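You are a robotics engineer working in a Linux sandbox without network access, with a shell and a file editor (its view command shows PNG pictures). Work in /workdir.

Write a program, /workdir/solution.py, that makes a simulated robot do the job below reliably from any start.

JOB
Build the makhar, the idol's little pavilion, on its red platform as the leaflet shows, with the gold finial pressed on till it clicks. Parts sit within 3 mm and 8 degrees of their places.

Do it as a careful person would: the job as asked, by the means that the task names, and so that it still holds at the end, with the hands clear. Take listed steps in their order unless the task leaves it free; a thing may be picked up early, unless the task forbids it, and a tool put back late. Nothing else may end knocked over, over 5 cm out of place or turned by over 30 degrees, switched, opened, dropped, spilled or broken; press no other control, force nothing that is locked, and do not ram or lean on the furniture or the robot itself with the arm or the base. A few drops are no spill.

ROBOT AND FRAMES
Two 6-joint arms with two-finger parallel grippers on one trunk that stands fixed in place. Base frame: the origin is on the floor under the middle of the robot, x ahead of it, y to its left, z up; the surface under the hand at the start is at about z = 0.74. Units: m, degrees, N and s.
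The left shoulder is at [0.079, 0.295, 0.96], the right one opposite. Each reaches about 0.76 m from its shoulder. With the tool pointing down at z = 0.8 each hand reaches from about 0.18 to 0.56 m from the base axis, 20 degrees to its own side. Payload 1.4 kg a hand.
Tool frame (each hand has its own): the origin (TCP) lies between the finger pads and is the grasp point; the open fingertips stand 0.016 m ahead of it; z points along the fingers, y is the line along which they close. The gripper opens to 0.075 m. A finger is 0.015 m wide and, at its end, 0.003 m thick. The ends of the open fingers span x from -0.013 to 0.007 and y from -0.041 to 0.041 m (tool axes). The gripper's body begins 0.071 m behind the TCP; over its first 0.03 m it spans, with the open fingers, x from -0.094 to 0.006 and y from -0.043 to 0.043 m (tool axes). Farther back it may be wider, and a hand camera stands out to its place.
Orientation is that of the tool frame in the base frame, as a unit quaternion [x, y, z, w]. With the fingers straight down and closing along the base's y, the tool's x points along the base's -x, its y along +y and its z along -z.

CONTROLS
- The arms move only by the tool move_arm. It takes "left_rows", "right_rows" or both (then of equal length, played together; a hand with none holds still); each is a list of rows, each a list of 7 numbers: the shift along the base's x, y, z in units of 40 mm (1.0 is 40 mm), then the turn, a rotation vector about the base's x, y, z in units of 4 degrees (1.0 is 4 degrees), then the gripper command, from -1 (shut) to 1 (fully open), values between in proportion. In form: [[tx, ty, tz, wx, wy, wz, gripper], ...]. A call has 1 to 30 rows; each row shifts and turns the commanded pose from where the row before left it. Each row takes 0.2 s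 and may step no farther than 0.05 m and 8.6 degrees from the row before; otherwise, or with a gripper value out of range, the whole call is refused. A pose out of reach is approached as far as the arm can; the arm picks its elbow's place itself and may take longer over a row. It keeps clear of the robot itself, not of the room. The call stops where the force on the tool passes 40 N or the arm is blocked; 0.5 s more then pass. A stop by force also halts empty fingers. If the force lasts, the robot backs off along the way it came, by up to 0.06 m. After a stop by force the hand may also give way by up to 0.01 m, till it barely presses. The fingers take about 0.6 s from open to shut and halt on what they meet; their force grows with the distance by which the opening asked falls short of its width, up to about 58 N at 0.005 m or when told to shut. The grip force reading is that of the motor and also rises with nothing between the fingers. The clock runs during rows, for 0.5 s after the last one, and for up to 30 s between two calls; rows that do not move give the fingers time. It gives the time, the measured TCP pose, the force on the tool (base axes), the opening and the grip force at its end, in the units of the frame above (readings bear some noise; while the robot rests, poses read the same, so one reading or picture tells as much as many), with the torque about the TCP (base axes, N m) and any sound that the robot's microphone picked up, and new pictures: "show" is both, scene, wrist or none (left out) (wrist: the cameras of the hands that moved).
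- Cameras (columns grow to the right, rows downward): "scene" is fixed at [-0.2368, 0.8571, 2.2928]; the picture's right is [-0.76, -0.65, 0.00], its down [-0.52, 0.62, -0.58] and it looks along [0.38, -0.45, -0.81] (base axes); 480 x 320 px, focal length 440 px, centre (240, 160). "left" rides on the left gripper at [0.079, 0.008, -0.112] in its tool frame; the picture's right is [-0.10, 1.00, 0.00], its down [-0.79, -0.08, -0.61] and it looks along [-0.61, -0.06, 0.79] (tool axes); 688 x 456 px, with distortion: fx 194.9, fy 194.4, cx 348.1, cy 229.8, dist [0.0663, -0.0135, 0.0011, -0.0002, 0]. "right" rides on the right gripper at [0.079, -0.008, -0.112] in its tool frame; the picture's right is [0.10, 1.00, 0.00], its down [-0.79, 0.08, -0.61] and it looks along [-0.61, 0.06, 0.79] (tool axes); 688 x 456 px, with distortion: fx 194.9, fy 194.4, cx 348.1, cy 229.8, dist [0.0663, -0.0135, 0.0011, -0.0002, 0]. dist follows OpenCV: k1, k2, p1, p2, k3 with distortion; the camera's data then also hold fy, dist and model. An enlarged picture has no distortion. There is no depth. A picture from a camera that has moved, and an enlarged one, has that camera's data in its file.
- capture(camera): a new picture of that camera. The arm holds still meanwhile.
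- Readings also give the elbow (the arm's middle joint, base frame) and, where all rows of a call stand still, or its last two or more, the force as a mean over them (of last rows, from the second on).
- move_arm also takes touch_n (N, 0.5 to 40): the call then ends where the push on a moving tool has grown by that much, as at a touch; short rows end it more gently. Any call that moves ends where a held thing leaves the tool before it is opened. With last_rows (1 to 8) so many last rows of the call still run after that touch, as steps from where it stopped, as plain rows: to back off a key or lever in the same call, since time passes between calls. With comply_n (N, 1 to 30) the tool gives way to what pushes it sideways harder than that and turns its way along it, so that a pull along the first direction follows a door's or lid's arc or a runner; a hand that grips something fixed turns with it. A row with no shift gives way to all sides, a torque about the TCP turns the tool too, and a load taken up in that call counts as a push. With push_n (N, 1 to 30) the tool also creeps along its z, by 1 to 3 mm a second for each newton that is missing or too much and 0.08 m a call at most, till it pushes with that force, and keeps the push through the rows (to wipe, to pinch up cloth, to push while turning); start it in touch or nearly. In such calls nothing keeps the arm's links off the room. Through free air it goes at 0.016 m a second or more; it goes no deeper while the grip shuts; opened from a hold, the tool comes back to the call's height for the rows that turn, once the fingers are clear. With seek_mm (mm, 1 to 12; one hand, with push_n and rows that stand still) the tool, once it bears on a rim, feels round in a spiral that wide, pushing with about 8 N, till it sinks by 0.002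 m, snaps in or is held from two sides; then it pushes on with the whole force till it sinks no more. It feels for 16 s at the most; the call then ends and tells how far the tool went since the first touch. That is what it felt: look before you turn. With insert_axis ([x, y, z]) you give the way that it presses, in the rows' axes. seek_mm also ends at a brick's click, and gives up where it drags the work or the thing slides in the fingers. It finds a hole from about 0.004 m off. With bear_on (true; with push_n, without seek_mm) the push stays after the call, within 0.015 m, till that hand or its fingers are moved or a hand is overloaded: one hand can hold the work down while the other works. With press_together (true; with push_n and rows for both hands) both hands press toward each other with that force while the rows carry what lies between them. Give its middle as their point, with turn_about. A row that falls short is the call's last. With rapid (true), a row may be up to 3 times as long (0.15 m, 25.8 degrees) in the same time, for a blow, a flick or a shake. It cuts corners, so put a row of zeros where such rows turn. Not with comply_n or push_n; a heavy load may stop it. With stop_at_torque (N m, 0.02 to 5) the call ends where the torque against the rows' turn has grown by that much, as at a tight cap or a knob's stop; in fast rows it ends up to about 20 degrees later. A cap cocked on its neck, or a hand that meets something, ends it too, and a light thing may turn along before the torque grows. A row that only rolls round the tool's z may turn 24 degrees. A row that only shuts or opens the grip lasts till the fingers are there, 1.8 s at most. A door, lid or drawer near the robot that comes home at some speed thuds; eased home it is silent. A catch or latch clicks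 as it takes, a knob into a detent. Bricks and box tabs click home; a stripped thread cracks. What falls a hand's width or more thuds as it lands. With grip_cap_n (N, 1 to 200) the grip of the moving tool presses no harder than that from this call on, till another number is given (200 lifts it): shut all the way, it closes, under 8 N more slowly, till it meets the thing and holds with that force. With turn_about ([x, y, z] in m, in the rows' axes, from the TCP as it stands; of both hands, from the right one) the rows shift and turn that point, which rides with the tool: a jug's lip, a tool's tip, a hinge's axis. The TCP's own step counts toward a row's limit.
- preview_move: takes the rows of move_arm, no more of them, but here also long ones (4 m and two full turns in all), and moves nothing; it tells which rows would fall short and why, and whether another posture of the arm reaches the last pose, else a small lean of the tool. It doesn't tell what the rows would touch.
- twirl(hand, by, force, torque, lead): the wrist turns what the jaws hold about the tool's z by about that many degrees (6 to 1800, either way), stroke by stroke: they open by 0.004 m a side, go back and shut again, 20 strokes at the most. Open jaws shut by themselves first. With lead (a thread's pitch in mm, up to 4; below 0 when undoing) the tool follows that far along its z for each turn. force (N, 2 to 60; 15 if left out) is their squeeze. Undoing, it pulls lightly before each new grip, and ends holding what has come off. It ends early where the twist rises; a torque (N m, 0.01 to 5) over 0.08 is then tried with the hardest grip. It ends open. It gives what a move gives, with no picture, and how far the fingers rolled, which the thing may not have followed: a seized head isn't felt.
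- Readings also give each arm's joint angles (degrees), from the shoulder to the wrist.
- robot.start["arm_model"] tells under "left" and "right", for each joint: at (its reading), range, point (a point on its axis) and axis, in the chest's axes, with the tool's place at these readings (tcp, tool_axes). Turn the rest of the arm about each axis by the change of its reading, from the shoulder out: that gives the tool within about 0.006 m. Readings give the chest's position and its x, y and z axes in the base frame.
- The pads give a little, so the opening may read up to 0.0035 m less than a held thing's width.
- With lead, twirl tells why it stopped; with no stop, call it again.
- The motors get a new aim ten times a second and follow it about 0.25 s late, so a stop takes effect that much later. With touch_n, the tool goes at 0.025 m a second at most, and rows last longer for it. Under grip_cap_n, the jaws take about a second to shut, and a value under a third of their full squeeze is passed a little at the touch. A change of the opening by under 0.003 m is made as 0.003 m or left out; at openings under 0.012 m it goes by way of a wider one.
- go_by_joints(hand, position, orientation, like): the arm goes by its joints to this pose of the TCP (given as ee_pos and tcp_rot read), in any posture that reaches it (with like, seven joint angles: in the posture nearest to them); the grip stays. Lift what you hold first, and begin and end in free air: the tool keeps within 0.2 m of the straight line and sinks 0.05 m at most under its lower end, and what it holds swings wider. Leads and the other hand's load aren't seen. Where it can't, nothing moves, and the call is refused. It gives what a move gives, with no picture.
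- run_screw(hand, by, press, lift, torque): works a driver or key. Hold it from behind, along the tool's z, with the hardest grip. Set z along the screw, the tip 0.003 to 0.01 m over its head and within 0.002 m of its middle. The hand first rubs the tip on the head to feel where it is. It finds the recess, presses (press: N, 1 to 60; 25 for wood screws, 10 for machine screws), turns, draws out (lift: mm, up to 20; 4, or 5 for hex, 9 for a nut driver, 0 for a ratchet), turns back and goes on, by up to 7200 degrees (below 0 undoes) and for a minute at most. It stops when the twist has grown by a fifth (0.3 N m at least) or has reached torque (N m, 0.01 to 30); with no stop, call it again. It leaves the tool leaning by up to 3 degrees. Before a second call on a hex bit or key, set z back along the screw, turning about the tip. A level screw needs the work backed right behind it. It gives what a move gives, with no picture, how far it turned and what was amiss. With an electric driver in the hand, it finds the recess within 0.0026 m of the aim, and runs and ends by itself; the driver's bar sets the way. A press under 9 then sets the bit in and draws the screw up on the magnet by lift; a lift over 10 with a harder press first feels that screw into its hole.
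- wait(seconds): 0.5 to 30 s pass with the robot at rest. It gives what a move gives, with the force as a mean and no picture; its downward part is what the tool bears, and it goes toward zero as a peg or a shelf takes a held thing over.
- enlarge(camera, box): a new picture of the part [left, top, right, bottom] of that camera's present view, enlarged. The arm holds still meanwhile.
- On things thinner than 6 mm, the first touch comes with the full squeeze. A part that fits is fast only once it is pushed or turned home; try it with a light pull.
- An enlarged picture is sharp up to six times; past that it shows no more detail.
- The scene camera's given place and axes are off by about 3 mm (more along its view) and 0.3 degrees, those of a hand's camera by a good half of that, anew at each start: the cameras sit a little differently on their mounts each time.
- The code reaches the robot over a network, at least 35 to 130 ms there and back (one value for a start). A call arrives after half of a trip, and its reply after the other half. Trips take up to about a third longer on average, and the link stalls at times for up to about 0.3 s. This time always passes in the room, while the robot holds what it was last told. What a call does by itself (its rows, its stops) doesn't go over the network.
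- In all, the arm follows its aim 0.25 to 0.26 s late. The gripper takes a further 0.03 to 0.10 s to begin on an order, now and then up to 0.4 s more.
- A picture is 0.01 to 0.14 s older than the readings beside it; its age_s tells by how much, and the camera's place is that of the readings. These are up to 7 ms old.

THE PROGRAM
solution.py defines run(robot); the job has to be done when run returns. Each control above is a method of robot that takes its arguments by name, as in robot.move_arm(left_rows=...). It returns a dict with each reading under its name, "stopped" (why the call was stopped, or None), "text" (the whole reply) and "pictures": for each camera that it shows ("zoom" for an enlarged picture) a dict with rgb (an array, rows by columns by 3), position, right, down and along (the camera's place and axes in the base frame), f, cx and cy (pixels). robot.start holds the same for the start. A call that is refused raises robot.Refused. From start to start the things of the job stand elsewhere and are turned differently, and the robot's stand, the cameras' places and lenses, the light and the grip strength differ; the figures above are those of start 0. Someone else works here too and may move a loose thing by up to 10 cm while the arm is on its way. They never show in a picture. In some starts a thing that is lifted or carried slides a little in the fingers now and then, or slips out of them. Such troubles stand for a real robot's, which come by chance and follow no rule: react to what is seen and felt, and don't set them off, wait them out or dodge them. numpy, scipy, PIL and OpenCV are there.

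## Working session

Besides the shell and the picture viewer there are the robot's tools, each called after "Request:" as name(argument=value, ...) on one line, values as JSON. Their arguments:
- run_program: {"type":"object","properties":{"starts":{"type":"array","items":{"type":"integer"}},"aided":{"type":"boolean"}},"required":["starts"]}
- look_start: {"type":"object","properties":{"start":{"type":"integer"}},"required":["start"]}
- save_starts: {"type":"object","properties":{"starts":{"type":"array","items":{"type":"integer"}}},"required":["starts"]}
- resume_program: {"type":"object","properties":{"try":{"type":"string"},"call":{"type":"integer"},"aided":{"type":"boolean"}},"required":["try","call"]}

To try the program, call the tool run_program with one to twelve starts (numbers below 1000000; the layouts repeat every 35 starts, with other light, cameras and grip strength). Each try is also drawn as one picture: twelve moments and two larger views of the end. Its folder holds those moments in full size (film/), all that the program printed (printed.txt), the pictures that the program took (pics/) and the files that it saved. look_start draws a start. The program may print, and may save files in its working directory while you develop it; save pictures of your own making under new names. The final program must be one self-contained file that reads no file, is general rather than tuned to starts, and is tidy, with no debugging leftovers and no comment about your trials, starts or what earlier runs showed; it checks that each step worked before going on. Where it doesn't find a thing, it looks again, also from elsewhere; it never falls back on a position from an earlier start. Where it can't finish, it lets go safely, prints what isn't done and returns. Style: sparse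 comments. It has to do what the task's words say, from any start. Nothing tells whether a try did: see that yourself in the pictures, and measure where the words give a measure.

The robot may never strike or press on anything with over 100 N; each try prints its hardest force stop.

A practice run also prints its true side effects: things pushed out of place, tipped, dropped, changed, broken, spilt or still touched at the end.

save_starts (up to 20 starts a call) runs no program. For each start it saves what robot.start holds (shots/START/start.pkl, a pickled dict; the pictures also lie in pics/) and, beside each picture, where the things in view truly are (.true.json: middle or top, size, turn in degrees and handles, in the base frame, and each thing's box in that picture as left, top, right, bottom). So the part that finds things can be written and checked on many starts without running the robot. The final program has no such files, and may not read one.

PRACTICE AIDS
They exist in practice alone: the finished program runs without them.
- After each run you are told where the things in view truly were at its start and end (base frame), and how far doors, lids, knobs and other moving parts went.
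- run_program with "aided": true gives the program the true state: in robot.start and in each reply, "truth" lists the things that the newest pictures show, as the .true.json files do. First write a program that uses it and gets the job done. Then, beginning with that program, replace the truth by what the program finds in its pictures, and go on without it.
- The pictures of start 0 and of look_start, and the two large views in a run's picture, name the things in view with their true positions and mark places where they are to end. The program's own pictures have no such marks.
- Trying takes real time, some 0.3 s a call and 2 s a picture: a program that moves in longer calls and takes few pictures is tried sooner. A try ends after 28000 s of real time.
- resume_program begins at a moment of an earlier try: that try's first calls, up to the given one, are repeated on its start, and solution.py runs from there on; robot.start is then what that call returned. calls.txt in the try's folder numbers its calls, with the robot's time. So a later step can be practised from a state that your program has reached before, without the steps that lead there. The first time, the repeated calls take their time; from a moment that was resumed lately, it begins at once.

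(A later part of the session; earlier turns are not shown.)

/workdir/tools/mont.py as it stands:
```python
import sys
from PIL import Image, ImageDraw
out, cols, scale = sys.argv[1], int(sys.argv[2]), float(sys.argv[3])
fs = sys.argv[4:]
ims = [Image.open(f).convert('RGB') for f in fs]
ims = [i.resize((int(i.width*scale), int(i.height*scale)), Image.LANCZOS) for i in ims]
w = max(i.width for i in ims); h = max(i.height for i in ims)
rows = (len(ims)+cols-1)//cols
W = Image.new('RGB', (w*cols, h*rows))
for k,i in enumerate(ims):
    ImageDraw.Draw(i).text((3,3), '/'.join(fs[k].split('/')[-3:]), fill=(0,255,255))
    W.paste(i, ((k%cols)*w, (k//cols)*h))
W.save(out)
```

```bash
cd /workdir && cat src/reach.py src/arms.py
```

```text
from world import *

TIP, OPEN, FAR = 0.016, 0.075, 0.04


def finger_balls():
    z, back, front, thick = np.array([(-64, -92, 7, 22.5), (-52, -92, 7, 22.5), (-38, -58, 7, 17), (-11, -29, 6, 7.3), (16, -6.3, 6, 2.7)]).T
    balls = []
    for at in (14.3, 10.5, 6, 1, -5, -12, -20, -30, -42, -55):
        r = max(np.interp(at, z, thick) / 2, 1.7)
        a, b = np.interp(at, z, back) + r, np.interp(at, z, front) - r
        balls += [(x, r, at, r) for x in np.linspace(a, b, 2 + int((b - a) / max(5.5, 1.5 * r)))]
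    return np.array(balls)


FINGER = finger_balls()
HOUSING = ([(x, y, -84, 25) for x in (-78, -55, -33, -10) for y in (-28, 0, 28)] + [(-44, 0, z, 36) for z in (-122, -147, -172)]
           + [(x, 0, -122, 13) for x in (5, 25, 45, 62)] + [(87, y, -122, 24) for y in (-7, 7)])
TOOL = np.vstack([FINGER, FINGER * [1, -1, 1, 1], HOUSING]) * MM
JAW = np.r_[np.ones(len(FINGER)), -np.ones(len(FINGER)), np.zeros(len(HOUSING))]
TIPS = np.flatnonzero(TOOL[:, 2] > -0.015)
RIM = ConvexHull(TOOL[:, :3]).vertices
TRUNK = Shape("trunk", BLACK).block(box(110, 370, (840, 905)), BLACK, seen=False).block(box(90, 110, (0, 1000)), BLACK, seen=False).done()


def tool_balls(width):
    balls = np.broadcast_to(TOOL, np.shape(width) + TOOL.shape).copy()
    balls[..., 1] += np.multiply.outer(width, JAW) / 2
    return balls


def carry(balls, T):
    centres = balls[..., :3] @ np.swapaxes(T[..., :3, :3], -1, -2) + T[..., None, :3, 3]
    return np.concatenate([centres, np.broadcast_to(balls[..., 3:], centres.shape[:-1] + (1,))], -1)


def arm_balls(base, q, on_tool):
    """Balls (centre, radius) that cover an arm and what its tool carries, for rows of joint angles."""
    elbow, wrist, hub, p, R = frames(base, q)
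    motor = unit(np.cross(hub - wrist, np.stack([-np.sin(q[..., 0]), np.cos(q[..., 0]), 0 * q[..., 0]], -1)))
    links = [(hub + 0.035 * motor, 0.038), (hub + 0.072 * motor, 0.042), ((hub + wrist) / 2 + 0.05 * motor, 0.04), (wrist, 0.048)]
    links += [(wrist + t * (elbow - wrist), 0.045) for t in (0.2, 0.4, 0.6, 0.8, 1)] + [((elbow + base) / 2, 0.05)]
    links = np.stack([np.concatenate([c, np.full_like(c[..., :1], r)], -1) for c, r in links], -2)
    return np.concatenate([carry(on_tool, pose(p, R)), links], -2)


@lru_cache(None)
def part_balls(shape):
    points = np.vstack([shape.ridges[:, :3]] + [r * spokes(8) + z * UP for r, z in shape.flanks[:, :2]])
    if shape.name in ("roof", "platform", "back panel"):
        inner = np.stack(grid(*[np.linspace(a + MM, b - MM, 2 + int((b - a) / 0.012)) for a, b in zip(shape.solids[0].lo, shape.solids[0].hi)]), 1)
        points = np.vstack([points, inner[gaps(np.pad(inner, ((0, 0), (0, 1))), [(shape, np.eye(4))], floor=-1) < 0]])
    keep = np.unique(points // max(0.005, shape.radius / 10), axis=0, return_index=True)[1]
    return np.pad(points[keep], ((0, 0), (0, 1)))


def gaps(balls, things, others=None, floor=TABLE):
    """How far each ball is from the table, from things (shape, pose) and from other balls, up to FAR."""
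    centres, radii = balls[..., :3].reshape(-1, 3), balls[..., 3].ravel()
    gap = np.minimum(centres[:, 2] - floor - radii, FAR)
    lo, hi = centres.min(0) - 2.3 * FAR, centres.max(0) + 2.3 * FAR

    def outside(points, bounds):
        d = np.maximum(np.maximum(bounds.lo - points, points - bounds.hi), 0)
        return np.sqrt(np.einsum("ij,ij->i", d, d))

    for shape, T in things:
        middle = apply(T, shape.centre)
        if (middle + shape.radius < lo).any() or (middle - shape.radius > hi).any():
            continue
        local = (centres - T[:3, 3]) @ T[:3, :3]
        near = np.flatnonzero(outside(local, shape) - radii < gap)
        for solid in shape.solids if len(near) else ():
            bound = outside(local[near], solid)
            close = bound - radii[near] < gap[near]
            k = near[close]
            depth = (local[k] @ solid.planes[:, :3].T + solid.planes[:, 3]).max(1)
            gap[k] = np.minimum(gap[k], np.where(bound[close] > 0, np.maximum(depth, bound[close]), depth) - radii[k])
    if others is not None:
        others = others[((others[:, :3] > lo - 0.05) & (others[:, :3] < hi + 0.05)).all(1)]
        if len(others):
            square = (centres ** 2).sum(1)[:, None] - 2 * centres @ others[:, :3].T + (others[:, :3] ** 2).sum(1)
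            gap = np.minimum(gap, (np.sqrt(abs(square)) - others[:, 3]).min(1) - radii)
    return gap.reshape(balls.shape[:-1])


def strain(q):
    """A cost that grows towards the joints' ends and the stretched elbow."""
    room = np.nan_to_num(deg(np.minimum(q - LOW, HIGH - q)), nan=-9) - [0, 0, 9, 0, 6, 0]
    cost = (ramp(room, np.array([20, 20, 40, 15, 30, 15]), 2) ** 2 * [1, 1, 2.5, 1, 1.5, 1]).sum(-1)
    return np.where(room.min(-1) > 2, cost + 0.1 * np.nan_to_num(q[..., 4] ** 2 + 0.3 * q[..., 5] ** 2), np.inf)


def line(axis, values, z=0):
    return [v * axis + z * UP for v in values]


# closing line, width, contact points, how far the tips reach past them
GRIPS = {
    "platform": [(axis, 10, [(*PEG_AT, DECK + 6.5)], [3, 4.5]) for axis in (X, Y, -X, -Y)],
    "seat": [(Y, 52, line(UP, (9, 12)), [6, 9]), (UP, 18, [(17, 0, 9)], [6]), (-UP, 18, [(17, 0, 9)], [6])],
    "railing": [(Y, 6, [(0, 0, 42), (-18, 0, 36), (18, 0, 36)], [9]), (X, 64, [(0, y, 34) for y in (-1, 1)], [2.5, 6])],
    "back panel": [(Y, 6, [(0, 0, 104), (0, 0, 88), (-30, 0, 92), (30, 0, 92), (-38, 0, 62), (38, 0, 62)], [10])],
    "pillar": [(Y, 17, line(UP, (45, 63, 80, 96, 112)), [7, 12]), (Y, 7, line(UP, [178]), [10])],
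    "beam": [(Y, 22, line(X, (-36, -18, 0, 18, 36), 6), [4, 9]), (UP, 12, line(X, (-25, 0, 25), 6), [8]), (-UP, 12, line(X, (-25, 0, 25), 6), [8])],
    "arch": [(Y, 22, line(X, (-50, -25, 0, 25, 50), 6), [4, 9])]
    + [(way * UP, 12, [(x, y, 6) for x, y in ((-35, 9.5), (0, 9.5), (35, 9.5), (-82, 5), (82, 5))], [5.5]) for way in (-1, 1)],
    "roof": [(axis, width, line(UP, z), depths) for axis in spokes(24)[:12] for width, z, depths in ((50, [18], [7]), (8, [48, 66], [10]))],
    "corner dome": [(Y, 24, line(UP, (8, 11)), [5.5, 9])],
    "orange dome": [(Y, 58, line(UP, (7, 10)), [5, 8])],
    "green dome": [(Y, 38, line(UP, (6.5, 9)), [4.5, 7.5])],
    "finial": [(Y, 22, line(UP, (9, 12)), [5.5, 9])],
}


def symmetries(shape):
    n = 24 if shape.round else {"seat": 4, "platform": 1}.get(shape.name, 2)
    return turn(UP, np.arange(n) * 360 / n)


class Grasps:
    """Tool poses in a part's frame, with the width held, the opening to come with and a cost."""

    def __init__(self, tools, widths, costs):
        self.tools, self.widths, self.costs = np.array(tools), np.array(widths), np.array(costs)
        self.openings = np.minimum(self.widths + 0.013, OPEN)


@lru_cache(None)
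def grasps_of(shape):
    found = []
    for axis, width, contacts, depths in GRIPS[shape.name]:
        first = X if axis[2] else UP
        around = turn(axis, np.arange(0, 360, 7.5)) @ pose(R=np.stack([np.cross(axis, first), axis, first], 1))
        for contact, depth in [(np.array(c) * MM, d * MM) for c in contacts for d in depths]:
            tools = pose(contact) @ around @ pose([0.003, 0, depth - TIP])
            clear = gaps(carry(tool_balls(width * MM + 0.002), tools), [(shape, np.eye(4))], floor=-1)
            cost = 12 * norm(contact - shape.centre) + 0.6 * ramp(depth, 0.009, 0.003) + ramp(clear[:, JAW == 0].min(1), 0.012, 0) ** 2
            found += [(T, width * MM, c + abs(axis[2]) + (width in (7, 8))) for T, c, d in zip(tools, cost, clear.min(1)) if d > 0]
    return Grasps(*zip(*found))


class Site:
    """A pose at which a part is taken or left, and what that costs with each hand, grasp and symmetry."""

    def __init__(self, kind, T, rise, cost=0.0, skew=0.0):
        self.kind, self.T, self.rise, self.extra, self.skew = kind, T, rise, cost, skew
        self.hands, self.others, self.giver = HANDS, None, None

    def tools(self, g, s):
        lean = pose([0, 0, 0.008]) @ turn(X, self.skew) @ pose([0, 0, -0.008])
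        return self.turned[s] @ (self.grasps.tools @ lean)[g]

    def stages(self, tools):
        """The tool at the part, lifted with it, and drawn back from it."""
        return tools, shifted(tools, self.rise * UP), shifted(tools, -FAR * tools[..., :3, 2])

    def rate(self, shape, grasps, roots, turned=None):
        """Costs by reach alone. They can only grow in `check`."""
        self.grasps, self.roots = grasps, roots
        self.turned = self.T @ symmetries(shape) if turned is None else turned
        g, s = grid(np.arange(len(grasps.costs)), np.arange(len(self.turned)))
        tools = self.tools(g, s)
        keep = (tools[:, 2, :3] @ TOOL[RIM, :3].T + tools[:, 2, 3:] - TOOL[RIM, 3]).min(1) > TABLE
        self.cost = np.full((2, len(grasps.costs), len(self.turned)), np.inf, np.float32)
        self.checked = np.zeros(self.cost.shape, bool)
        for h in map(HANDS.index, self.hands):
            k, cost = np.flatnonzero(keep), np.zeros(len(g))
            for stage, weight in zip(self.stages(tools), (0.6, 0.25, 0.15)):
                cost[k] += weight * strain(joints(roots[h], stage[k]))
                k = k[cost[k] < np.inf]
            self.cost[h, g[k], s[k]] = cost[k]
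        return self

    def check(self, h, g, s, things):
        base, widths = self.roots[h], self.grasps.openings[g]
        at, lifted, back = self.stages(self.tools(g, s))
        q = joints(base, np.stack([at, (at + back) / 2, back, (at + lifted) / 2, lifted]))
        gap = gaps(arm_balls(base, np.nan_to_num(q), tool_balls(widths)), things, self.others).min(0)
        tips, rest = gap[:, TIPS].min(1), np.delete(gap, TIPS, 1).min(1)
        cost = ramp(tips, 0.003, 0.0005) + 1.5 * ramp(rest, 0.012, 0.001) ** 2
        self.cost[h, g, s] += np.where((tips > 0.0004) & (rest > 0.001), cost, np.inf)
        self.checked[h, g, s] = True

    def settle(self, h, g, value, things):
        """True once the best option for this hand and grasp is checked; else checks the most promising ones."""
        if self.checked[h, g, self.cost[h, g].argmin()]:
            return True
        total = np.where(self.checked[h], np.inf, self.cost[h] + value[:, None])
        total[g, self.cost[h, g].argmin()] = -1
        k = np.argsort(total, None)[:24]
        self.check(h, *np.unravel_index(k[total.ravel()[k] < np.inf], total.shape), things)
        return False


class Move:
    def __init__(self, site, h, g):
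        s = site.cost[h, g].argmin()
        self.site, self.hand, self.tool, self.T = site, HANDS[h], site.tools(g, s), site.turned[s]
        self.width, self.opening = site.grasps.widths[g], site.grasps.openings[g]


def cheapest_chain(layers, things, limit=np.inf):
    """The cheapest way through one site of each layer: its cost and a (take, leave) pair of moves per leg."""
    costs = layers[0][0].grasps.costs if all(layers) else None
    best = [np.array([site.cost.min(2) for site in layer]) for layer in layers]
    for _ in range(400 * all(layers)):
        reached, held = np.array([site.extra for site in layers[0]]), []
        for k in range(1, len(layers)):
            taken = reached[:, None, None] + best[k - 1] + costs
            left = taken.min(0) + best[k]
            held.append((taken, left))
            reached = left.min((1, 2)) + [site.extra for site in layers[k]]
        if not reached.min() < limit:
            break
        j, legs, sure = reached.argmin(), [], True
        for k in range(len(layers) - 1, 0, -1):
            taken, left = held[k - 1]
            h, g = np.unravel_index(left[j].argmin(), left[j].shape)
            i = taken[:, h, g].argmin()
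            for level, index, value in ((k, j, taken[:, h].min(0)), (k - 1, i, best[k][:, h].min(0) + costs)):
                site = layers[level][index]
                sure &= site.settle(h, g, value, things)
                stale, best[level][index] = best[level][index, h, g], site.cost.min(2)
                sure &= stale == best[level][index, h, g]
            legs.insert(0, (Move(layers[k - 1][i], h, g), Move(layers[k][j], h, g)))
            j = i
        if sure:
            return reached.min(), legs
    return np.inf, []


class Route:
    """Finds a way in joint space for one arm with what it carries."""

    LEVERS = np.array([0.5, 0.5, 0.4, 0.28, 0.24, 0.14])

    def __init__(self, base, on_tool, things, others):
        self.base, self.on_tool, self.things, self.others = base, on_tool, things, others

    def gaps(self, q):
        balls = arm_balls(self.base, q, self.on_tool)
        gap = gaps(balls, self.things, self.others)
        n = len(self.on_tool) + 3
        column = np.array([[*(self.base - z * UP), 0.07] for z in (0, 0.05)])
        gap[..., :n] = np.minimum(gap[..., :n], gaps(balls[..., :n, :], [(TRUNK, np.eye(4))], column))
        return gap, balls[..., :3]

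    def length(self, a, b):
        return norm((a - b) * self.LEVERS, axis=-1)

    def free(self, q):
        gap, centres = self.gaps(q)
        need = 0.022
        for end_gap, end in zip(*self.ends):
            need = np.minimum(need, np.minimum(0.8 * end_gap, end_gap - MM) + 0.12 * np.maximum(norm(centres - end, axis=-1) - 0.01, 0))
        return (gap >= need).all(-1)

    def joined(self, a, b):
        q = np.linspace(a, b, 3 + int(self.length(a, b) / 0.014))[1:]
        return self.free(q[::5]).all() and self.free(q).all()

    def find(self, start, goal, random, rounds=120):
        self.ends = self.gaps(np.array([start, goal]))
        if self.joined(start, goal):
            return [start, goal]
        trees = [[[start]], [[goal]]]
        for attempt in range(rounds):
            mine, other = trees[attempt % 2], trees[1 - attempt % 2]
            path = mine[random.integers(len(mine))]
            T = forward(self.base, path[-1])
            inward = unit((self.base - T[:3, 3]) * [1, 1, 0])
            q = joints(self.base, shifted(T, random.uniform(0, 0.12) * UP + random.uniform(0, 0.1) * inward - random.uniform(0, 0.05) * T[:3, 2]))
            if attempt > 5 and random.random() < 0.6 or strain(q) == np.inf:
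                q = path[-1] + random.random(6) * (other[0][0] - path[-1]) * random.random() + random.normal(0, 0.05, 6) / self.LEVERS
            if strain(q) == np.inf or not self.free(q[None]).all() or not self.joined(path[-1], q):
                continue
            mine.append(path + [q])
            for rest in sorted(other, key=lambda p: self.length(p[-1], q))[:3]:
                if self.joined(q, rest[-1]):
                    return self.shorten((mine[-1] + rest[::-1])[::-1 if attempt % 2 else 1])
        return None

    def shorten(self, path):
        k = 1
        while k < len(path) - 1:
            if self.joined(path[k - 1], path[k + 1]):
                del path[k]
            else:
                k += 1
        return path
from reach import *


class Trouble(Exception):
    pass


def note(*words):  # dev
    print(*words, file=note.file, flush=True)  # dev
note.file = open("/dev/null", "w")  # dev
def keep(picture, fit):  # dev
    if not keep.folder: return ""  # dev
    from draw import overlay  # dev
    keep.n += 1  # dev
    cv2.imwrite(f"{keep.folder}/{keep.n}.jpg", overlay(picture, [fit])[..., ::-1])  # dev
    keep.log.append((keep.n, picture.number, picture.T, picture.f, picture.c, fit.T, fit.quality, fit.shape.name))  # dev
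    return f"#{keep.n}"  # dev
keep.folder, keep.n, keep.log, keep.shots = None, 0, [], 0  # dev


class Arms:
    """Moves the arms. Joints stick, so each one's command has to lead it by about SLACK +- STICK."""

    SLACK, STICK = rad([0, -0.22, -0.02, 0, 0, 0]), rad([0.27, 0.84, 0.58, 0.66, 0.58, 0.39])

    def __init__(self, robot, world):
        self.robot, self.world = robot, world
        self.random = np.random.default_rng(0)
        self.reply = robot.start
        world.take(robot.start)
        for hand in world.hands.values():
            hand.aim, hand.jaw, hand.drag = hand.read, OPEN, np.zeros(6)

    def angles(self, hand):
        return joints(hand.base, hand.read, stretch=True)

    def lead(self, hand):
        return joints(hand.base, hand.aim, stretch=True) - self.angles(hand)

    def play(self, hand, aims, **options):
        """Commands a list of tool poses, one row each."""
        for first in range(0, len(aims), 30):
            rows, last = [], hand.aim
            for T in aims[first:first + 30]:
                d = difference(last, last[:3, 3], T)
                rows.append([float(v) for v in (*d[:3] / 0.04, *deg(d[3:]) / 4, 2 * hand.jaw / OPEN - 1)])
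                last = T
            try:
                self.reply = self.robot.move_arm(**{hand.name + "_rows": rows}, **options)
            except self.robot.Refused as refusal:
                raise Trouble(f"a move was refused: {refusal}")
            self.world.take(self.reply)
            hand.aim = last
            if self.reply["stopped"]:
                hand.aim = hand.read
                raise Trouble(self.reply["stopped"])

    def rows(self, hand, corners, pace):
        """Poses along straight lines in joint space, at most `pace` metres apart."""
        poses = []
        for a, b in zip(corners, corners[1:]):
            fine = forward(hand.base, np.linspace(a, b, 9))
            shift = norm(np.diff(fine[:, :3, 3], axis=0), axis=1).max()
            angle = norm(rotvec(fine[1:, :3, :3] @ fine[:-1, :3, :3].transpose(0, 2, 1)), axis=1).max()
            n = 1 + int(8 * max(shift / pace, angle / rad(7.5)))
            poses += list(forward(hand.base, np.linspace(a, b, n + 1)[1:]))
        return poses

    def grip(self, hand, opening):
        if abs(opening - hand.jaw) > MM:
            hand.jaw = opening
            self.play(hand, [hand.aim] * 2)

    def step(self, hand, T, pace=0.008):
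        """One short move towards the true tool pose T."""
        q, lead = self.angles(hand), self.lead(hand)
        d = hand.joints_for(T) - q
        usual = self.SLACK + self.STICK * d / (abs(d) + rad(0.05))
        ahead = usual + hand.drag
        self.play(hand, self.rows(hand, [q + lead, q + ahead + 0.15 * d], 0.03) + self.rows(hand, [q + ahead + 0.15 * d, q + ahead + d], pace))
        hand.drag += 0.3 * (np.clip(self.lead(hand) - usual, -rad(1.5), rad(1.5)) - hand.drag)
        note("STEP", hand.name, *np.r_[deg(q), deg(lead), deg(ahead), deg(d), deg(self.angles(hand) - q)].round(3))  # dev

    def settle(self, hand, T, within, point=None, tries=5):
        """Steps until `point`, which rides with the tool, is within (across, up) of where T puts it."""
        local = np.zeros(3) if point is None else apply(inv(hand.T), point)
        for attempt in range(tries + 1):
            miss = apply(T, local) - apply(hand.T, local)
            if norm(miss[:2]) < within[0] and abs(miss[2]) < within[1] and norm(rotvec(T[:3, :3] @ hand.T[:3, :3].T)) < 12 * within[0]:
                return True
            if attempt < tries:
                self.step(hand, T)
        return False

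    def slide(self, hand, T, stride=0.015):
        """Goes along a straight line to T, correcting after each stride."""
        start = hand.T
        d = difference(start, start[:3, 3], T)
        n = 1 + int(norm(d[:3]) / stride)
        for k in range(1, n + 1):
            self.step(hand, moved(start, start[:3, 3], d * k / n))

    def relax(self, hand):
        q = self.angles(hand)
        self.play(hand, self.rows(hand, [q + self.lead(hand), q], 0.02))

    def on_tool(self, hand):
        balls = tool_balls(hand.width)
        return balls if hand.load is None else np.vstack([balls, carry(part_balls(hand.load.shape), hand.load.local)])

    def balls(self, hand, T=None):
        return arm_balls(hand.root, joints(hand.root, hand.T if T is None else T, stretch=True), self.on_tool(hand))

    def route(self, hand):
        return Route(hand.root, self.on_tool(hand), self.world.things(hand.load), self.balls(self.world.other(hand)))

    def travel(self, hand, T):
        """Goes to T by a way that keeps clear of everything known."""
        ends = joints(hand.root, np.array([hand.T, T]), stretch=True)
        path = self.route(hand).find(*ends, self.random)
        if path is None:
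            raise Trouble(f"no free way for the {hand.name} arm")
        corners = [self.angles(hand) + self.lead(hand)]
        for a, b in zip(path, path[1:]):
            corners += [hand.joints_for(forward(hand.root, q)) for q in np.linspace(a, b, 2 + int(abs(b - a).max() / rad(30)))[1:]]
        corners.insert(-1, corners[-1] + 0.2 * (corners[-2] - corners[-1]))
        self.play(hand, self.rows(hand, corners[:-1], 0.03) + self.rows(hand, corners[-2:], 0.012))

    def rest_pose(self, hand):
        side = np.sign(hand.base[1])
        return tool_pose([0.26, side * 0.44, 1.03], side * rad(20), rad(10))

    def park(self, hand):
        if norm(self.rest_pose(hand)[:3, 3] - hand.T[:3, 3]) > 0.03:
            self.travel(hand, self.rest_pose(hand))

    def go(self, hand, T, *later):
        """Travels to T, after moving the other arm away if it is in the way there or at later poses."""
        other = self.world.other(hand)
        if other.load is None:
            if gaps(self.balls(hand, np.array([T, *later])), [], self.balls(other), floor=0).min() < 0.035:
                self.park(other)
            elif self.route(hand).find(*joints(hand.root, np.array([hand.T, T]), stretch=True), self.random, 16) is None:
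                self.park(other)
        self.travel(hand, T)
```

```bash
cd /workdir && cat src/eyes.py solution.py exp/survey_off.py exp/tourlib.py tools/show.py
```

```text
from arms import *

# tool position, heading and lean of the left hand; the right hand's are mirrored
TOUR = [(0.30, 0.28, 1.02, 0, 15), (0.29, 0.09, 1.0, -10, 20), (0.42, 0.14, 1.03, -45, 30), (0.46, 0.34, 1.04, 15, 30),
        (0.36, 0.50, 1.0, 50, 5), (0.27, 0.36, 0.98, -40, -5)]
WIDE = np.array([[70, 0], [618, 363]])
KIT = {"platform": 1, "roof": 1, "rack": 1, "board": 1, "leaflet": 1, "back panel": 1, "arch": 2, "pillar": 4, "beam": 2,
       "railing": 2, "seat": 1, "orange dome": 1, "green dome": 1, "corner dome": 4, "finial": 1}
FAMILY = [RED, ORANGE, YELLOW, YELLOW, GREEN, CREAM, WOOD]
CUBE = box(1, 1, (-1, 1))


def on_table(points):
    return (points[..., 0] > 0.16) & (points[..., 0] < 0.86) & (abs(points[..., 1]) < 0.85)


def white_balance(picture):
    """Gains that give the table top its usual colour."""
    u = np.stack(grid(np.arange(0, picture.size[0], 4), np.arange(0, picture.size[1] // 2, 4)), 1)
    spots = picture.on_plane(u, TABLE)
    u = u[on_table(spots) & (spots[:, 0] > 0.3)]
    c = picture.rgb[u[:, 1], u[:, 0]] + 1.0
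    c = c[(c.max(1) < 248) & (c.min(1) > 0.62 * c.max(1))]
    if len(c) < 100:
        return np.ones(3)
    c = c[c[:, 2] > 0.6 * np.percentile(c[:, 2], 90)]
    gains = np.clip([1.04, 1, 0.89] / np.median(c / c[:, 1:2], 0), 0.85, 1.18)
    return gains / gains.min()


class Eyes:
    def __init__(self, arms):
        self.arms, self.robot, self.world = arms, arms.robot, arms.world
        self.recent, self.moment = [], None
        for hand in self.world.hands.values():
            hand.lens = self.robot.start["pictures"][hand.name]
            hand.mount, hand.mount_known = inv(hand.read) @ camera_pose(hand.lens), False
            hand.finder = Picture(hand.lens, hand.camera)
            hand.gains = white_balance(hand.finder)

    def tour(self, hand):
        side = np.sign(hand.base[1])
        return [tool_pose([x, side * y, z], side * rad(yaw), rad(lean)) for x, y, z, yaw, lean in TOUR]

    def frame(self, hand, points):
        """The box round some points in the hand camera's own, distorted picture."""
        p, lens = apply(inv(hand.camera), points), hand.lens
        xy = np.clip(p[:, :2] / np.maximum(p[:, 2:], 0.01), -1.7, 1.7)
        r2 = np.minimum((xy ** 2).sum(1, keepdims=True), 3.5)
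        u = lens["f"] * xy * (1 + lens["dist"][0] * r2 + lens["dist"][1] * r2 ** 2) + [lens["cx"], lens["cy"]]
        return np.clip([u.min(0) - 3, u.max(0) + 3], 0, hand.finder.size)

    def shoot(self, hand, need):
        """An enlarged picture that covers the box `need`; one that was taken since the last move may serve."""
        if self.moment is not self.arms.reply:
            self.recent, self.moment = [], self.arms.reply
        size = hand.finder.size
        half = size / 2 * max(1 / 6, *(need[1] - need[0]) / size)
        for taker, (lo, hi), picture in self.recent:
            if taker is hand and (lo <= need[0]).all() and (hi >= need[1]).all() and hi[0] - lo[0] < 3 * half[0]:
                picture.T = hand.camera
                return picture
        middle = np.clip(need.mean(0), half, size - half)
        cut = np.array([np.floor(middle - half), np.ceil(middle + half)]).clip(0, size)
        reply = self.robot.enlarge(camera=hand.name, box=[int(v) for v in cut.ravel()])
        picture = Picture(reply["pictures"]["zoom"], hand.camera, hand.gains)
        picture.number = keep.shots, hand.gains; keep.shots += 1  # dev
        self.recent = [(hand, cut, picture)] + self.recent[:5]
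        return picture

    def check_mount(self, hand):
        """Corrects the camera's place on the hand by where it sees the fingertips."""
        if not hand.mount_known and hand.width > OPEN - 0.4 * MM:
            picture = self.shoot(hand, self.frame(hand, apply(hand.T, box(20, 58, (-20, 26), (-5, 0)) * MM)))
            picture.T = hand.mount
            fit = picture.fit(JAWS, np.eye(4), np.diag(loose(2.5, 0.03)), [])
            note("MOUNT", hand.name, round(fit.quality, 2), fit.T[:3, 3] / MM)  # dev
            if fit.quality > 0.75:
                hand.mount, hand.mount_known = inv(fit.T) @ hand.mount, True

    def sees(self, hand, body):
        """The points of a body's outline that are in view, and their share of the whole."""
        eye = hand.camera[:3, 3]
        points = apply(body.T, body.shape.edges(apply(inv(body.T), eye))[:, :3])
        points = points[::1 + len(points) // 60]
        hand.finder.T = hand.camera
        u = hand.finder.project(points)[0]
        seen = (abs(u - hand.finder.c) < 0.45 * hand.finder.size).all(1)
        seen &= first_hit(eye, unit(points - eye), self.world.screens(hand, body.centre, body))[0] > norm(points - eye, axis=1) - 0.003
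        return points[seen], seen.mean()

    def look(self, hand, body, near=None):
        """Measures a body, or its part round the point `near`. Returns whether it is there; None if it's out of view."""
        points, share = self.sees(hand, body)
        if near is not None:
            points = points[norm(points - near, axis=1) < 0.06]
        if share < 0.2 or len(points) < 4:
            return None
        margin = 3 * np.sqrt(np.diag(self.world.spread(body, hand))[:3]) + 0.004
        picture = self.shoot(hand, self.frame(hand, (points[:, None] + margin * CUBE).reshape(-1, 3)))
        before = body.T, hand.T  # dev
        fit = self.world.track(picture, hand, body)
        fit.shape = body.shape  # dev
        note("LOOK", hand.name, body.name, "share %.2f n %d q %.2f s %.0f" % (share, fit.count, fit.quality, fit.surprise), difference(before[0], apply(before[0], body.shape.centre), fit.T) * np.repeat([1000, 57.3], 3), getattr(fit, "shaken", "") if fit.good else "MISS", keep(picture, fit))  # dev
        if not fit.good and (share < 0.45 or fit.count < 30 or norm(body.centre - picture.T[:3, 3]) > 0.55):
            return None
        body.misses += not fit.good
        return fit.good

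    def blobs(self, hand, paint):
        """Where patches of a paint lie that no known thing explains, and their areas."""
        picture = self.shoot(hand, WIDE)
        mask = (cv2.blur(PAINTS[paint, colour_index(picture.rgb)], (3, 3)) > (0.8 if paint == WOOD else 0.45)).astype(np.uint8)
        u = np.argwhere(mask)[:, ::-1]
        stray = ~on_table(picture.on_plane(u, TABLE + 0.012))
        mask[u[stray, 1], u[stray, 0]] = 0
        for shape, T in self.world.things(*[b for b in self.world.bodies if b.misses]):
            for solid in shape.solids:
                corners, z = picture.project(apply(T, solid.points))
                if z.min() > 0.01 and (FAMILY[solid.paint] == paint or solid.paint == CREAM and paint in (YELLOW, RED)):
                    hull = cv2.convexHull(np.rint(corners).astype(np.int32))
                    cv2.polylines(cv2.fillConvexPoly(mask, hull, 0), [hull], True, 0, 3)
        mask = cv2.morphologyEx(mask, cv2.MORPH_CLOSE, np.ones((3, 3)))
        mask = cv2.morphologyEx(mask, cv2.MORPH_OPEN, np.ones((3, 3)))
        count, labels = cv2.connectedComponents(mask)
        found = []
        for k in range(1, count):
            u = np.argwhere(labels == k)[:, ::-1]
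            spots = picture.on_plane(u, TABLE + 0.012)
            spot = np.average(spots, 0, picture.project(spots)[1] ** 3)
            ray = spot - picture.T[:3, 3]
            found.append((spot, len(u) * (ray @ picture.T[:3, 2]) ** 3 / norm(ray) / picture.f ** 2))
        return sorted(found, key=lambda blob: -blob[1])

    def trials(self, hand, spot, shape):
        """Fits of a shape in its resting poses on the ray to `spot`."""
        eye, fixed = hand.camera[:3, 3], shape.name in FIXTURES

        def along(height):
            return eye + (spot - eye) * (height - eye[2]) / (spot[2] - eye[2])

        grounds = [TABLE if fixed else self.world.ground(along(TABLE + 0.02) + 0.6 * shape.radius * out) for out in spokes(5)]
        grounds += [TABLE + 0.012] * 5 * (not fixed and not self.world.named("board" if spot[1] > 0 else "rack"))
        ground, uneven, poses = np.mean(grounds), np.ptp(grounds) > 0.003 or shape.name == "arch", []
        for k, T in enumerate(shape.rests):
            yaws = np.arange(0, 360 if k else 360 / len(symmetries(shape)), 20 if shape.radius < 0.03 else 10 if k else 7.5)
            yaws = {"rack": [0], "board": [0], "leaflet": [-98, -90, -82]}.get(shape.name, yaws)
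            poses.append(pose(along(ground + apply(T, shape.middle)[2]) * [1, 1, 0] + ground * UP, yaw=rad(yaws)) @ T)
        corners = np.vstack([apply(T, shape.middle + 1.35 * (shape.corners - shape.middle)) for T in np.vstack(poses)])
        picture = self.shoot(hand, self.frame(hand, corners))
        k = int(np.log2(max(shape.radius * picture.f / picture.project(spot)[1] / 13, 1)))
        variances = loose([15, 15, 0.2], [0.1, 0.1, 6]) if fixed else loose([15, 15, 5], 9) if uneven else loose([15, 15, 1], [2, 2, 9])
        prior = np.linalg.inv(np.diag(variances) + self.world.spread(hand, None, spot))
        rough = [sorted((picture.sweep(shape, T, k) for T in group), key=lambda found: -found[0])[:3] for group in poses]
        passes = [(j, 9) for j in range(max(k - 2, 1), -1, -1)] + [(0, 5)]
        for rank, (score, T) in [found for group in rough for found in enumerate(group)]:
            if score >= (0.85 if rank else 0.5) * max(group[0][0] for group in rough):
                fit = picture.refine(shape, T, prior, np.zeros(6), self.world.screens(hand, T[:3, 3]), passes)
                fit.quality *= fit.count > 0.6 * len(picture.outline(shape, fit.T, [], 3)[0])
                fit.shape, fit.guess, fit.variances = shape, T, variances
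                fit.picture = picture  # dev
                yield fit

    def identify(self, hand, spot, shapes):
        fits = [fit for shape in shapes for fit in self.trials(hand, spot, shape)]
        fit = max(fits, key=lambda f: (f.quality - 0.45 - 0.003 * f.surprise + 0.05 * (f.T[2, 2] > 0.8)) * f.count)
        name, world = fit.shape.name, self.world
        note("IDENT", hand.name, spot[:2].round(3), name, "n %d q %.2f s %.0f tilt %.0f" % (fit.count, fit.quality, fit.surprise, deg(np.arccos(min(1, fit.T[2, 2])))), {s.name: round(float(max(f.quality for f in fits if f.shape is s)), 2) for s in shapes}, keep(fit.picture, fit))  # dev
        if fit.quality < 0.63 or fit.count < 30 or fit.surprise > 40:
            return
        body = world.add(name, fit.T if name == "leaflet" else fit.guess, fit.variances)
        if name != "leaflet":
            world.sighted(body, hand, fit)
        for old in sorted([b for b in world.bodies if b.misses and not b.placed], key=lambda b: norm(b.centre - body.centre)):
            same = FAMILY[old.shape.paint] == FAMILY[body.shape.paint] and norm(old.centre - body.centre) < 0.02
            if same or old.name == name and len(world.named(name)) > KIT[name]:
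                world.forget(old)
        if name == "rack":
            parts = [world.add(part, body.T @ pose(np.array([x, y, z]) * MM, yaw=rad(yaw)), loose([1.5, 1.5, 0.5], 0.7), body)
                     for part, x, y, z, yaw in RACK_PLACES]
            self.confirm(hand, parts)
            if sum(b.hits - 2 * b.misses for b in parts) < 2:
                for wrong in parts + [body]:
                    world.forget(wrong)

    def missing(self):
        return [name for name, count in KIT.items() if sum(not b.misses or b.hits > 2 and name in FIXTURES or b.shape.paint == WOOD for b in self.world.named(name)) < count]

    def confirm(self, hand, bodies):
        for body in sorted(bodies, key=lambda b: list(KIT).index(b.name)):
            if body.name != "leaflet" and self.look(hand, body) is False and body.misses > max(2 * body.hits - 2, 1) and not body.placed:
                note("FORGET", body.name)  # dev
                self.world.forget(body)

    def search(self, hand):
        """Looks for the missing things in what this hand's camera shows now."""
        for turn_, paint in enumerate((RED, WOOD, RED, ORANGE, GREEN, YELLOW)):
            names = [name for name in KIT if FAMILY[SHAPES[name].paint] == paint and (turn_ or name == "platform")]
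            for spot, area in self.blobs(hand, paint)[:9] if set(names) & set(self.missing()) else ():
                barred = ["rack" if spot[1] > 0 else "board"] + [name for name in FIXTURES if name not in self.missing()]
                barred += [place[0] for place in RACK_PLACES if not self.world.named("rack")]
                shapes = [SHAPES[name] for name in names if 0.25 < area / SHAPES[name].area < 2.6 and name not in barred]
                if any(s.name in self.missing() for s in shapes) and norm(spot - hand.camera[:3, 3]) < 0.66 + 8 * area:
                    self.identify(hand, spot, shapes)

    def survey(self):
        """Tours the table with both hands until each part has been seen from two places."""
        for k in range(len(TOUR)):
            for hand in self.world.hands.values():
                if k > 1 and not self.missing() and all(b.hits > 1 or b.name == "leaflet" for b in self.world.bodies):
                    return
                self.arms.go(hand, self.tour(hand)[k])
                note("TOUR", hand.name, k, self.missing())  # dev
                self.check_mount(hand)
                self.confirm(hand, [b for b in self.world.bodies if b.hits < 3 or b.misses or b.name in ("platform", "roof", "rack")])
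                self.search(hand)
import sys,os,pickle,time
os.environ['OPENBLAS_NUM_THREADS']='1'
sys.path[:0]=['/workdir/src','/workdir/exp']
from eyes import *
import draw
def run(robot):
    note.file=open('out.txt','w'); os.mkdir('k'); keep.folder='k'
    W=World(); A=Arms(robot,W); E=Eyes(A); t=time.time()
    E.survey()
    for b in W.bodies:
        if b.parent is None and b.name not in FIXTURES: W.rest(b)
    note('END %d s'%(time.time()-t),keep.shots,'missing',E.missing(),'extra',[n for n in KIT if len(W.named(n))>KIT[n]],'weak',[(b.name,b.hits,b.misses) for b in W.bodies if b.hits<2 or b.misses])
    note('END',' '.join('%s(%d,%d,%d t%d)'%(b.name[:3],*(b.centre*1000-[0,0,740]),deg(np.arccos(np.clip(b.T[2,2],-1,1)))) for b in W.named('corner dome','finial','seat','green dome','orange dome','arch')))
    pickle.dump(([(b.name,b.T,b.parent is not None) for b in W.bodies],[h.error for h in W.hands.values()]),open('lay.pkl','wb')); pickle.dump(keep.log,open('keep.pkl','wb'))
import sys,time; sys.path.insert(0,'/workdir/exp')
from tourlib import *
from eyes import *
import json
class Fake:
    def __init__(s,st): s.start,s.rec=load(st); s.at={}; s.n=0; s.state=dict(s.start); s.cache={}; s.t=0
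    def enlarge(s,camera,box):
        t0=time.time(); s.n+=1; pics=s.rec[s.at[camera]][2]; L=s.start['pictures'][camera]
        K=np.array([[L['f'],0,L['cx']],[0,L['fy'],L['cy']],[0,0,1]])
        c=cv2.undistortPoints(np.array([[[box[0],(box[1]+box[3])/2]],[[box[2],(box[1]+box[3])/2]],[[(box[0]+box[2])/2,box[1]]],[[(box[0]+box[2])/2,box[3]]]],float),K,np.array(L['dist']))[:,0]
        f=min(600,688/(c[1,0]-c[0,0])); cx=344-(c[0,0]+c[1,0])/2*f; cy=226-(c[2,1]+c[3,1])/2*f; out=np.zeros((452,688,3),'u1')
        for p in pics[:1 if f<300 else 7]:
            if p['n'] not in s.cache: s.cache[p['n']]=rgb(p)
            a=f/p['f']; M=np.array([[a,0,cx-.5-a*(p['cx']-.5)],[0,a,cy-.5-a*(p['cy']-.5)]])
            im=cv2.warpAffine(s.cache[p['n']],M,(688,452),flags=cv2.INTER_CUBIC,borderMode=cv2.BORDER_REPLICATE)
            m=cv2.warpAffine(np.ones(s.cache[p['n']].shape[:2],'u1'),M,(688,452),flags=cv2.INTER_NEAREST)>0
            out[m]=im[m]
        s.t+=time.time()-t0
        return {'pictures':{'zoom':{**pics[0],'rgb':out,'f':f,'cx':cx,'cy':cy}}}
def one(st):
    os.system(f'rm -rf /tmp/s{st}; mkdir /tmp/s{st}'); keep.folder=f'/tmp/s{st}'; keep.n=0; note.file=open(f'/tmp/s{st}/out.txt','w')
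    R=Fake(st); W=World(); A=Arms(R,W); E=Eyes(A)
    def go(h,T):
        k=int(np.argmin([norm(T-t) for t in E.tour(h)]))+6*(h.name=='right'); R.at[h.name]=k; R.cache={}; A.reply=R.rec[k][1]; W.take(A.reply)
    A.go=go; t=time.time(); E.survey()
    truth=json.load(open(f'/workdir/shots/{st}/pics/000_scene.true.json'))['things']; err=[]
    for b in W.bodies:
        if b.parent is None and b.name not in FIXTURES: W.rest(b)
    pairs=[(x,min(bs,key=lambda b:norm(b.centre-x['centre']))) for x in truth for bs in [[b for b in W.bodies if x['name'].endswith(b.name)]] if bs]
    P=np.array([x['centre'] for x,b in pairs]); Q=np.array([b.centre for x,b in pairs]); ok=norm(P-Q-np.median(P-Q,0),axis=1)<.012
    r=Rotation.align_vectors(P[ok]-P[ok].mean(0),Q[ok]-Q[ok].mean(0))[0]; e=norm(r.apply(Q-Q[ok].mean(0))+P[ok].mean(0)-P,axis=1)*1000
    print(st,'views',max(R.at.values()),'calls',R.n,'cpu %.0f'%(time.time()-t-R.t),'missing',E.missing(),'extra',[n for n in KIT if len(W.named(n))>KIT[n]],'weak',[(b.name,b.hits,b.misses) for b in W.bodies if b.hits<2 or b.misses],'err med %.1f'%np.median(e),[(b.name,round(v)) for (x,b),v in zip(pairs,e) if v>2.5])
    print('    ',' '.join('%s(%d,%d,%d t%d)'%(b.name[:3],*(b.centre*1000-[0,0,740]),deg(np.arccos(np.clip(b.T[2,2],-1,1)))) for b in W.named('corner dome','finial','seat','green dome','orange dome')))
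    pickle.dump(([(b.name,b.T,b.parent is not None) for b in W.bodies],[h.error for h in W.hands.values()]),open(f'/workdir/exp/lay{st}.pkl','wb'))
if __name__=='__main__':
    for st in (map(int,sys.argv[1:]) if sys.argv[1:] else STARTS): one(st)
import sys; sys.path.insert(0,'/workdir/exp')
from draw import *
import pickle,glob
def load(st,run='012'):
    start,rec=pickle.load(open(f'/workdir/runs/{run}_start{st}/tour.pkl','rb'))
    fs=sorted(glob.glob(f'/workdir/runs/{run}_start{st}/pics/*_zoom.png'))
    for _,_,pics in rec:
        for p in pics: p['file']=fs[p['n']-1]
    return start,rec
def rgb(p): return cv2.imread(p['file'])[:,:,::-1].copy()
STARTS=[0,5,6,9,10,12,15,19,20,25,31,32]
import sys; sys.path.insert(0,'/workdir/exp')
from sheet import *
d=sys.argv[1]; cols=int(sys.argv[2]); sc=float(sys.argv[3]); crop=float(sys.argv[4]); ns=sys.argv[5:]
ims=[cv2.imread(f'{d}/{n}.jpg')[...,::-1] for n in ns]
ims=[i[int(i.shape[0]*(1-min(1,1.3*crop))/2):int(i.shape[0]*(1+min(1,1.3*crop))/2),int(i.shape[1]*(1-crop)/2):int(i.shape[1]*(1+crop)/2)] for i in ims]
sheet(ims,cols,sc,'/tmp/a.png',ns)
```

View /workdir/start0/pics/000_scene.png

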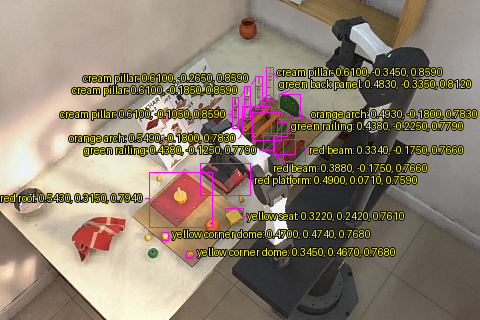

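```bash
cd /workdir && ls runs | tr '\n' ' ' && ls runs/001*/pics runs/002*/pics 2>/dev/null | head -40; grep -n leaflet runs/014_start6/out.txt | head; ls *.png exp/*.png 2>/dev/null; du -sh runs; df -h /workdir | tail -1
```

```text
002_start10 004_start0 005_start10 006_start10 007_start13 007_start19 007_start8 008_start13 009_start19 009_start8 010_start19 010_start8 011_start13 011_start8 012_start0 012_start10 012_start12 012_start15 012_start19 012_start20 012_start25 012_start31 012_start32 012_start5 012_start6 012_start9 013_start0 014_start15 014_start20 014_start25 014_start6 runs/002_start10/pics:
000_left.json
000_left.png
000_right.json
000_right.png
000_scene.json
000_scene.png
001_zoom.json
001_zoom.png
002_zoom.json
002_zoom.png
003_zoom.json
003_zoom.png
004_zoom.json
004_zoom.png
005_zoom.json
005_zoom.png
006_zoom.json
006_zoom.png
007_zoom.json
007_zoom.png
008_zoom.json
008_zoom.png
1:TOUR left 0 ['platform', 'roof', 'rack', 'board', 'leaflet', 'back panel', 'arch', 'pillar', 'beam', 'railing', 'seat', 'orange dome', 'green dome', 'corner dome', 'finial']
6:IDENT left [ 0.76 -0.24] leaflet n 111 q 0.76 s 15 tilt 1 {'leaflet': 0.76} #4
94:END 53 s 83 missing [] extra [] weak [('leaflet', 0, 0)]
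1.8G	runs
/dev/vda        252G  3.7G   78G   5% /
```

```bash
cd /workdir && python3 tools/mont.py /tmp/a.png 3 0.6 runs/002_start10/pics/00[1-6]_zoom.png; ls runs/004_start0/pics | head -30
```

```text
000_left.json
000_left.png
000_right.json
000_right.png
000_scene.json
000_scene.png
077_left.json
077_left.png
078_zoom.json
078_zoom.png
079_zoom.json
079_zoom.png
080_zoom.json
080_zoom.png
081_zoom.json
081_zoom.png
082_left.json
082_left.png
083_zoom.json
083_zoom.png
```

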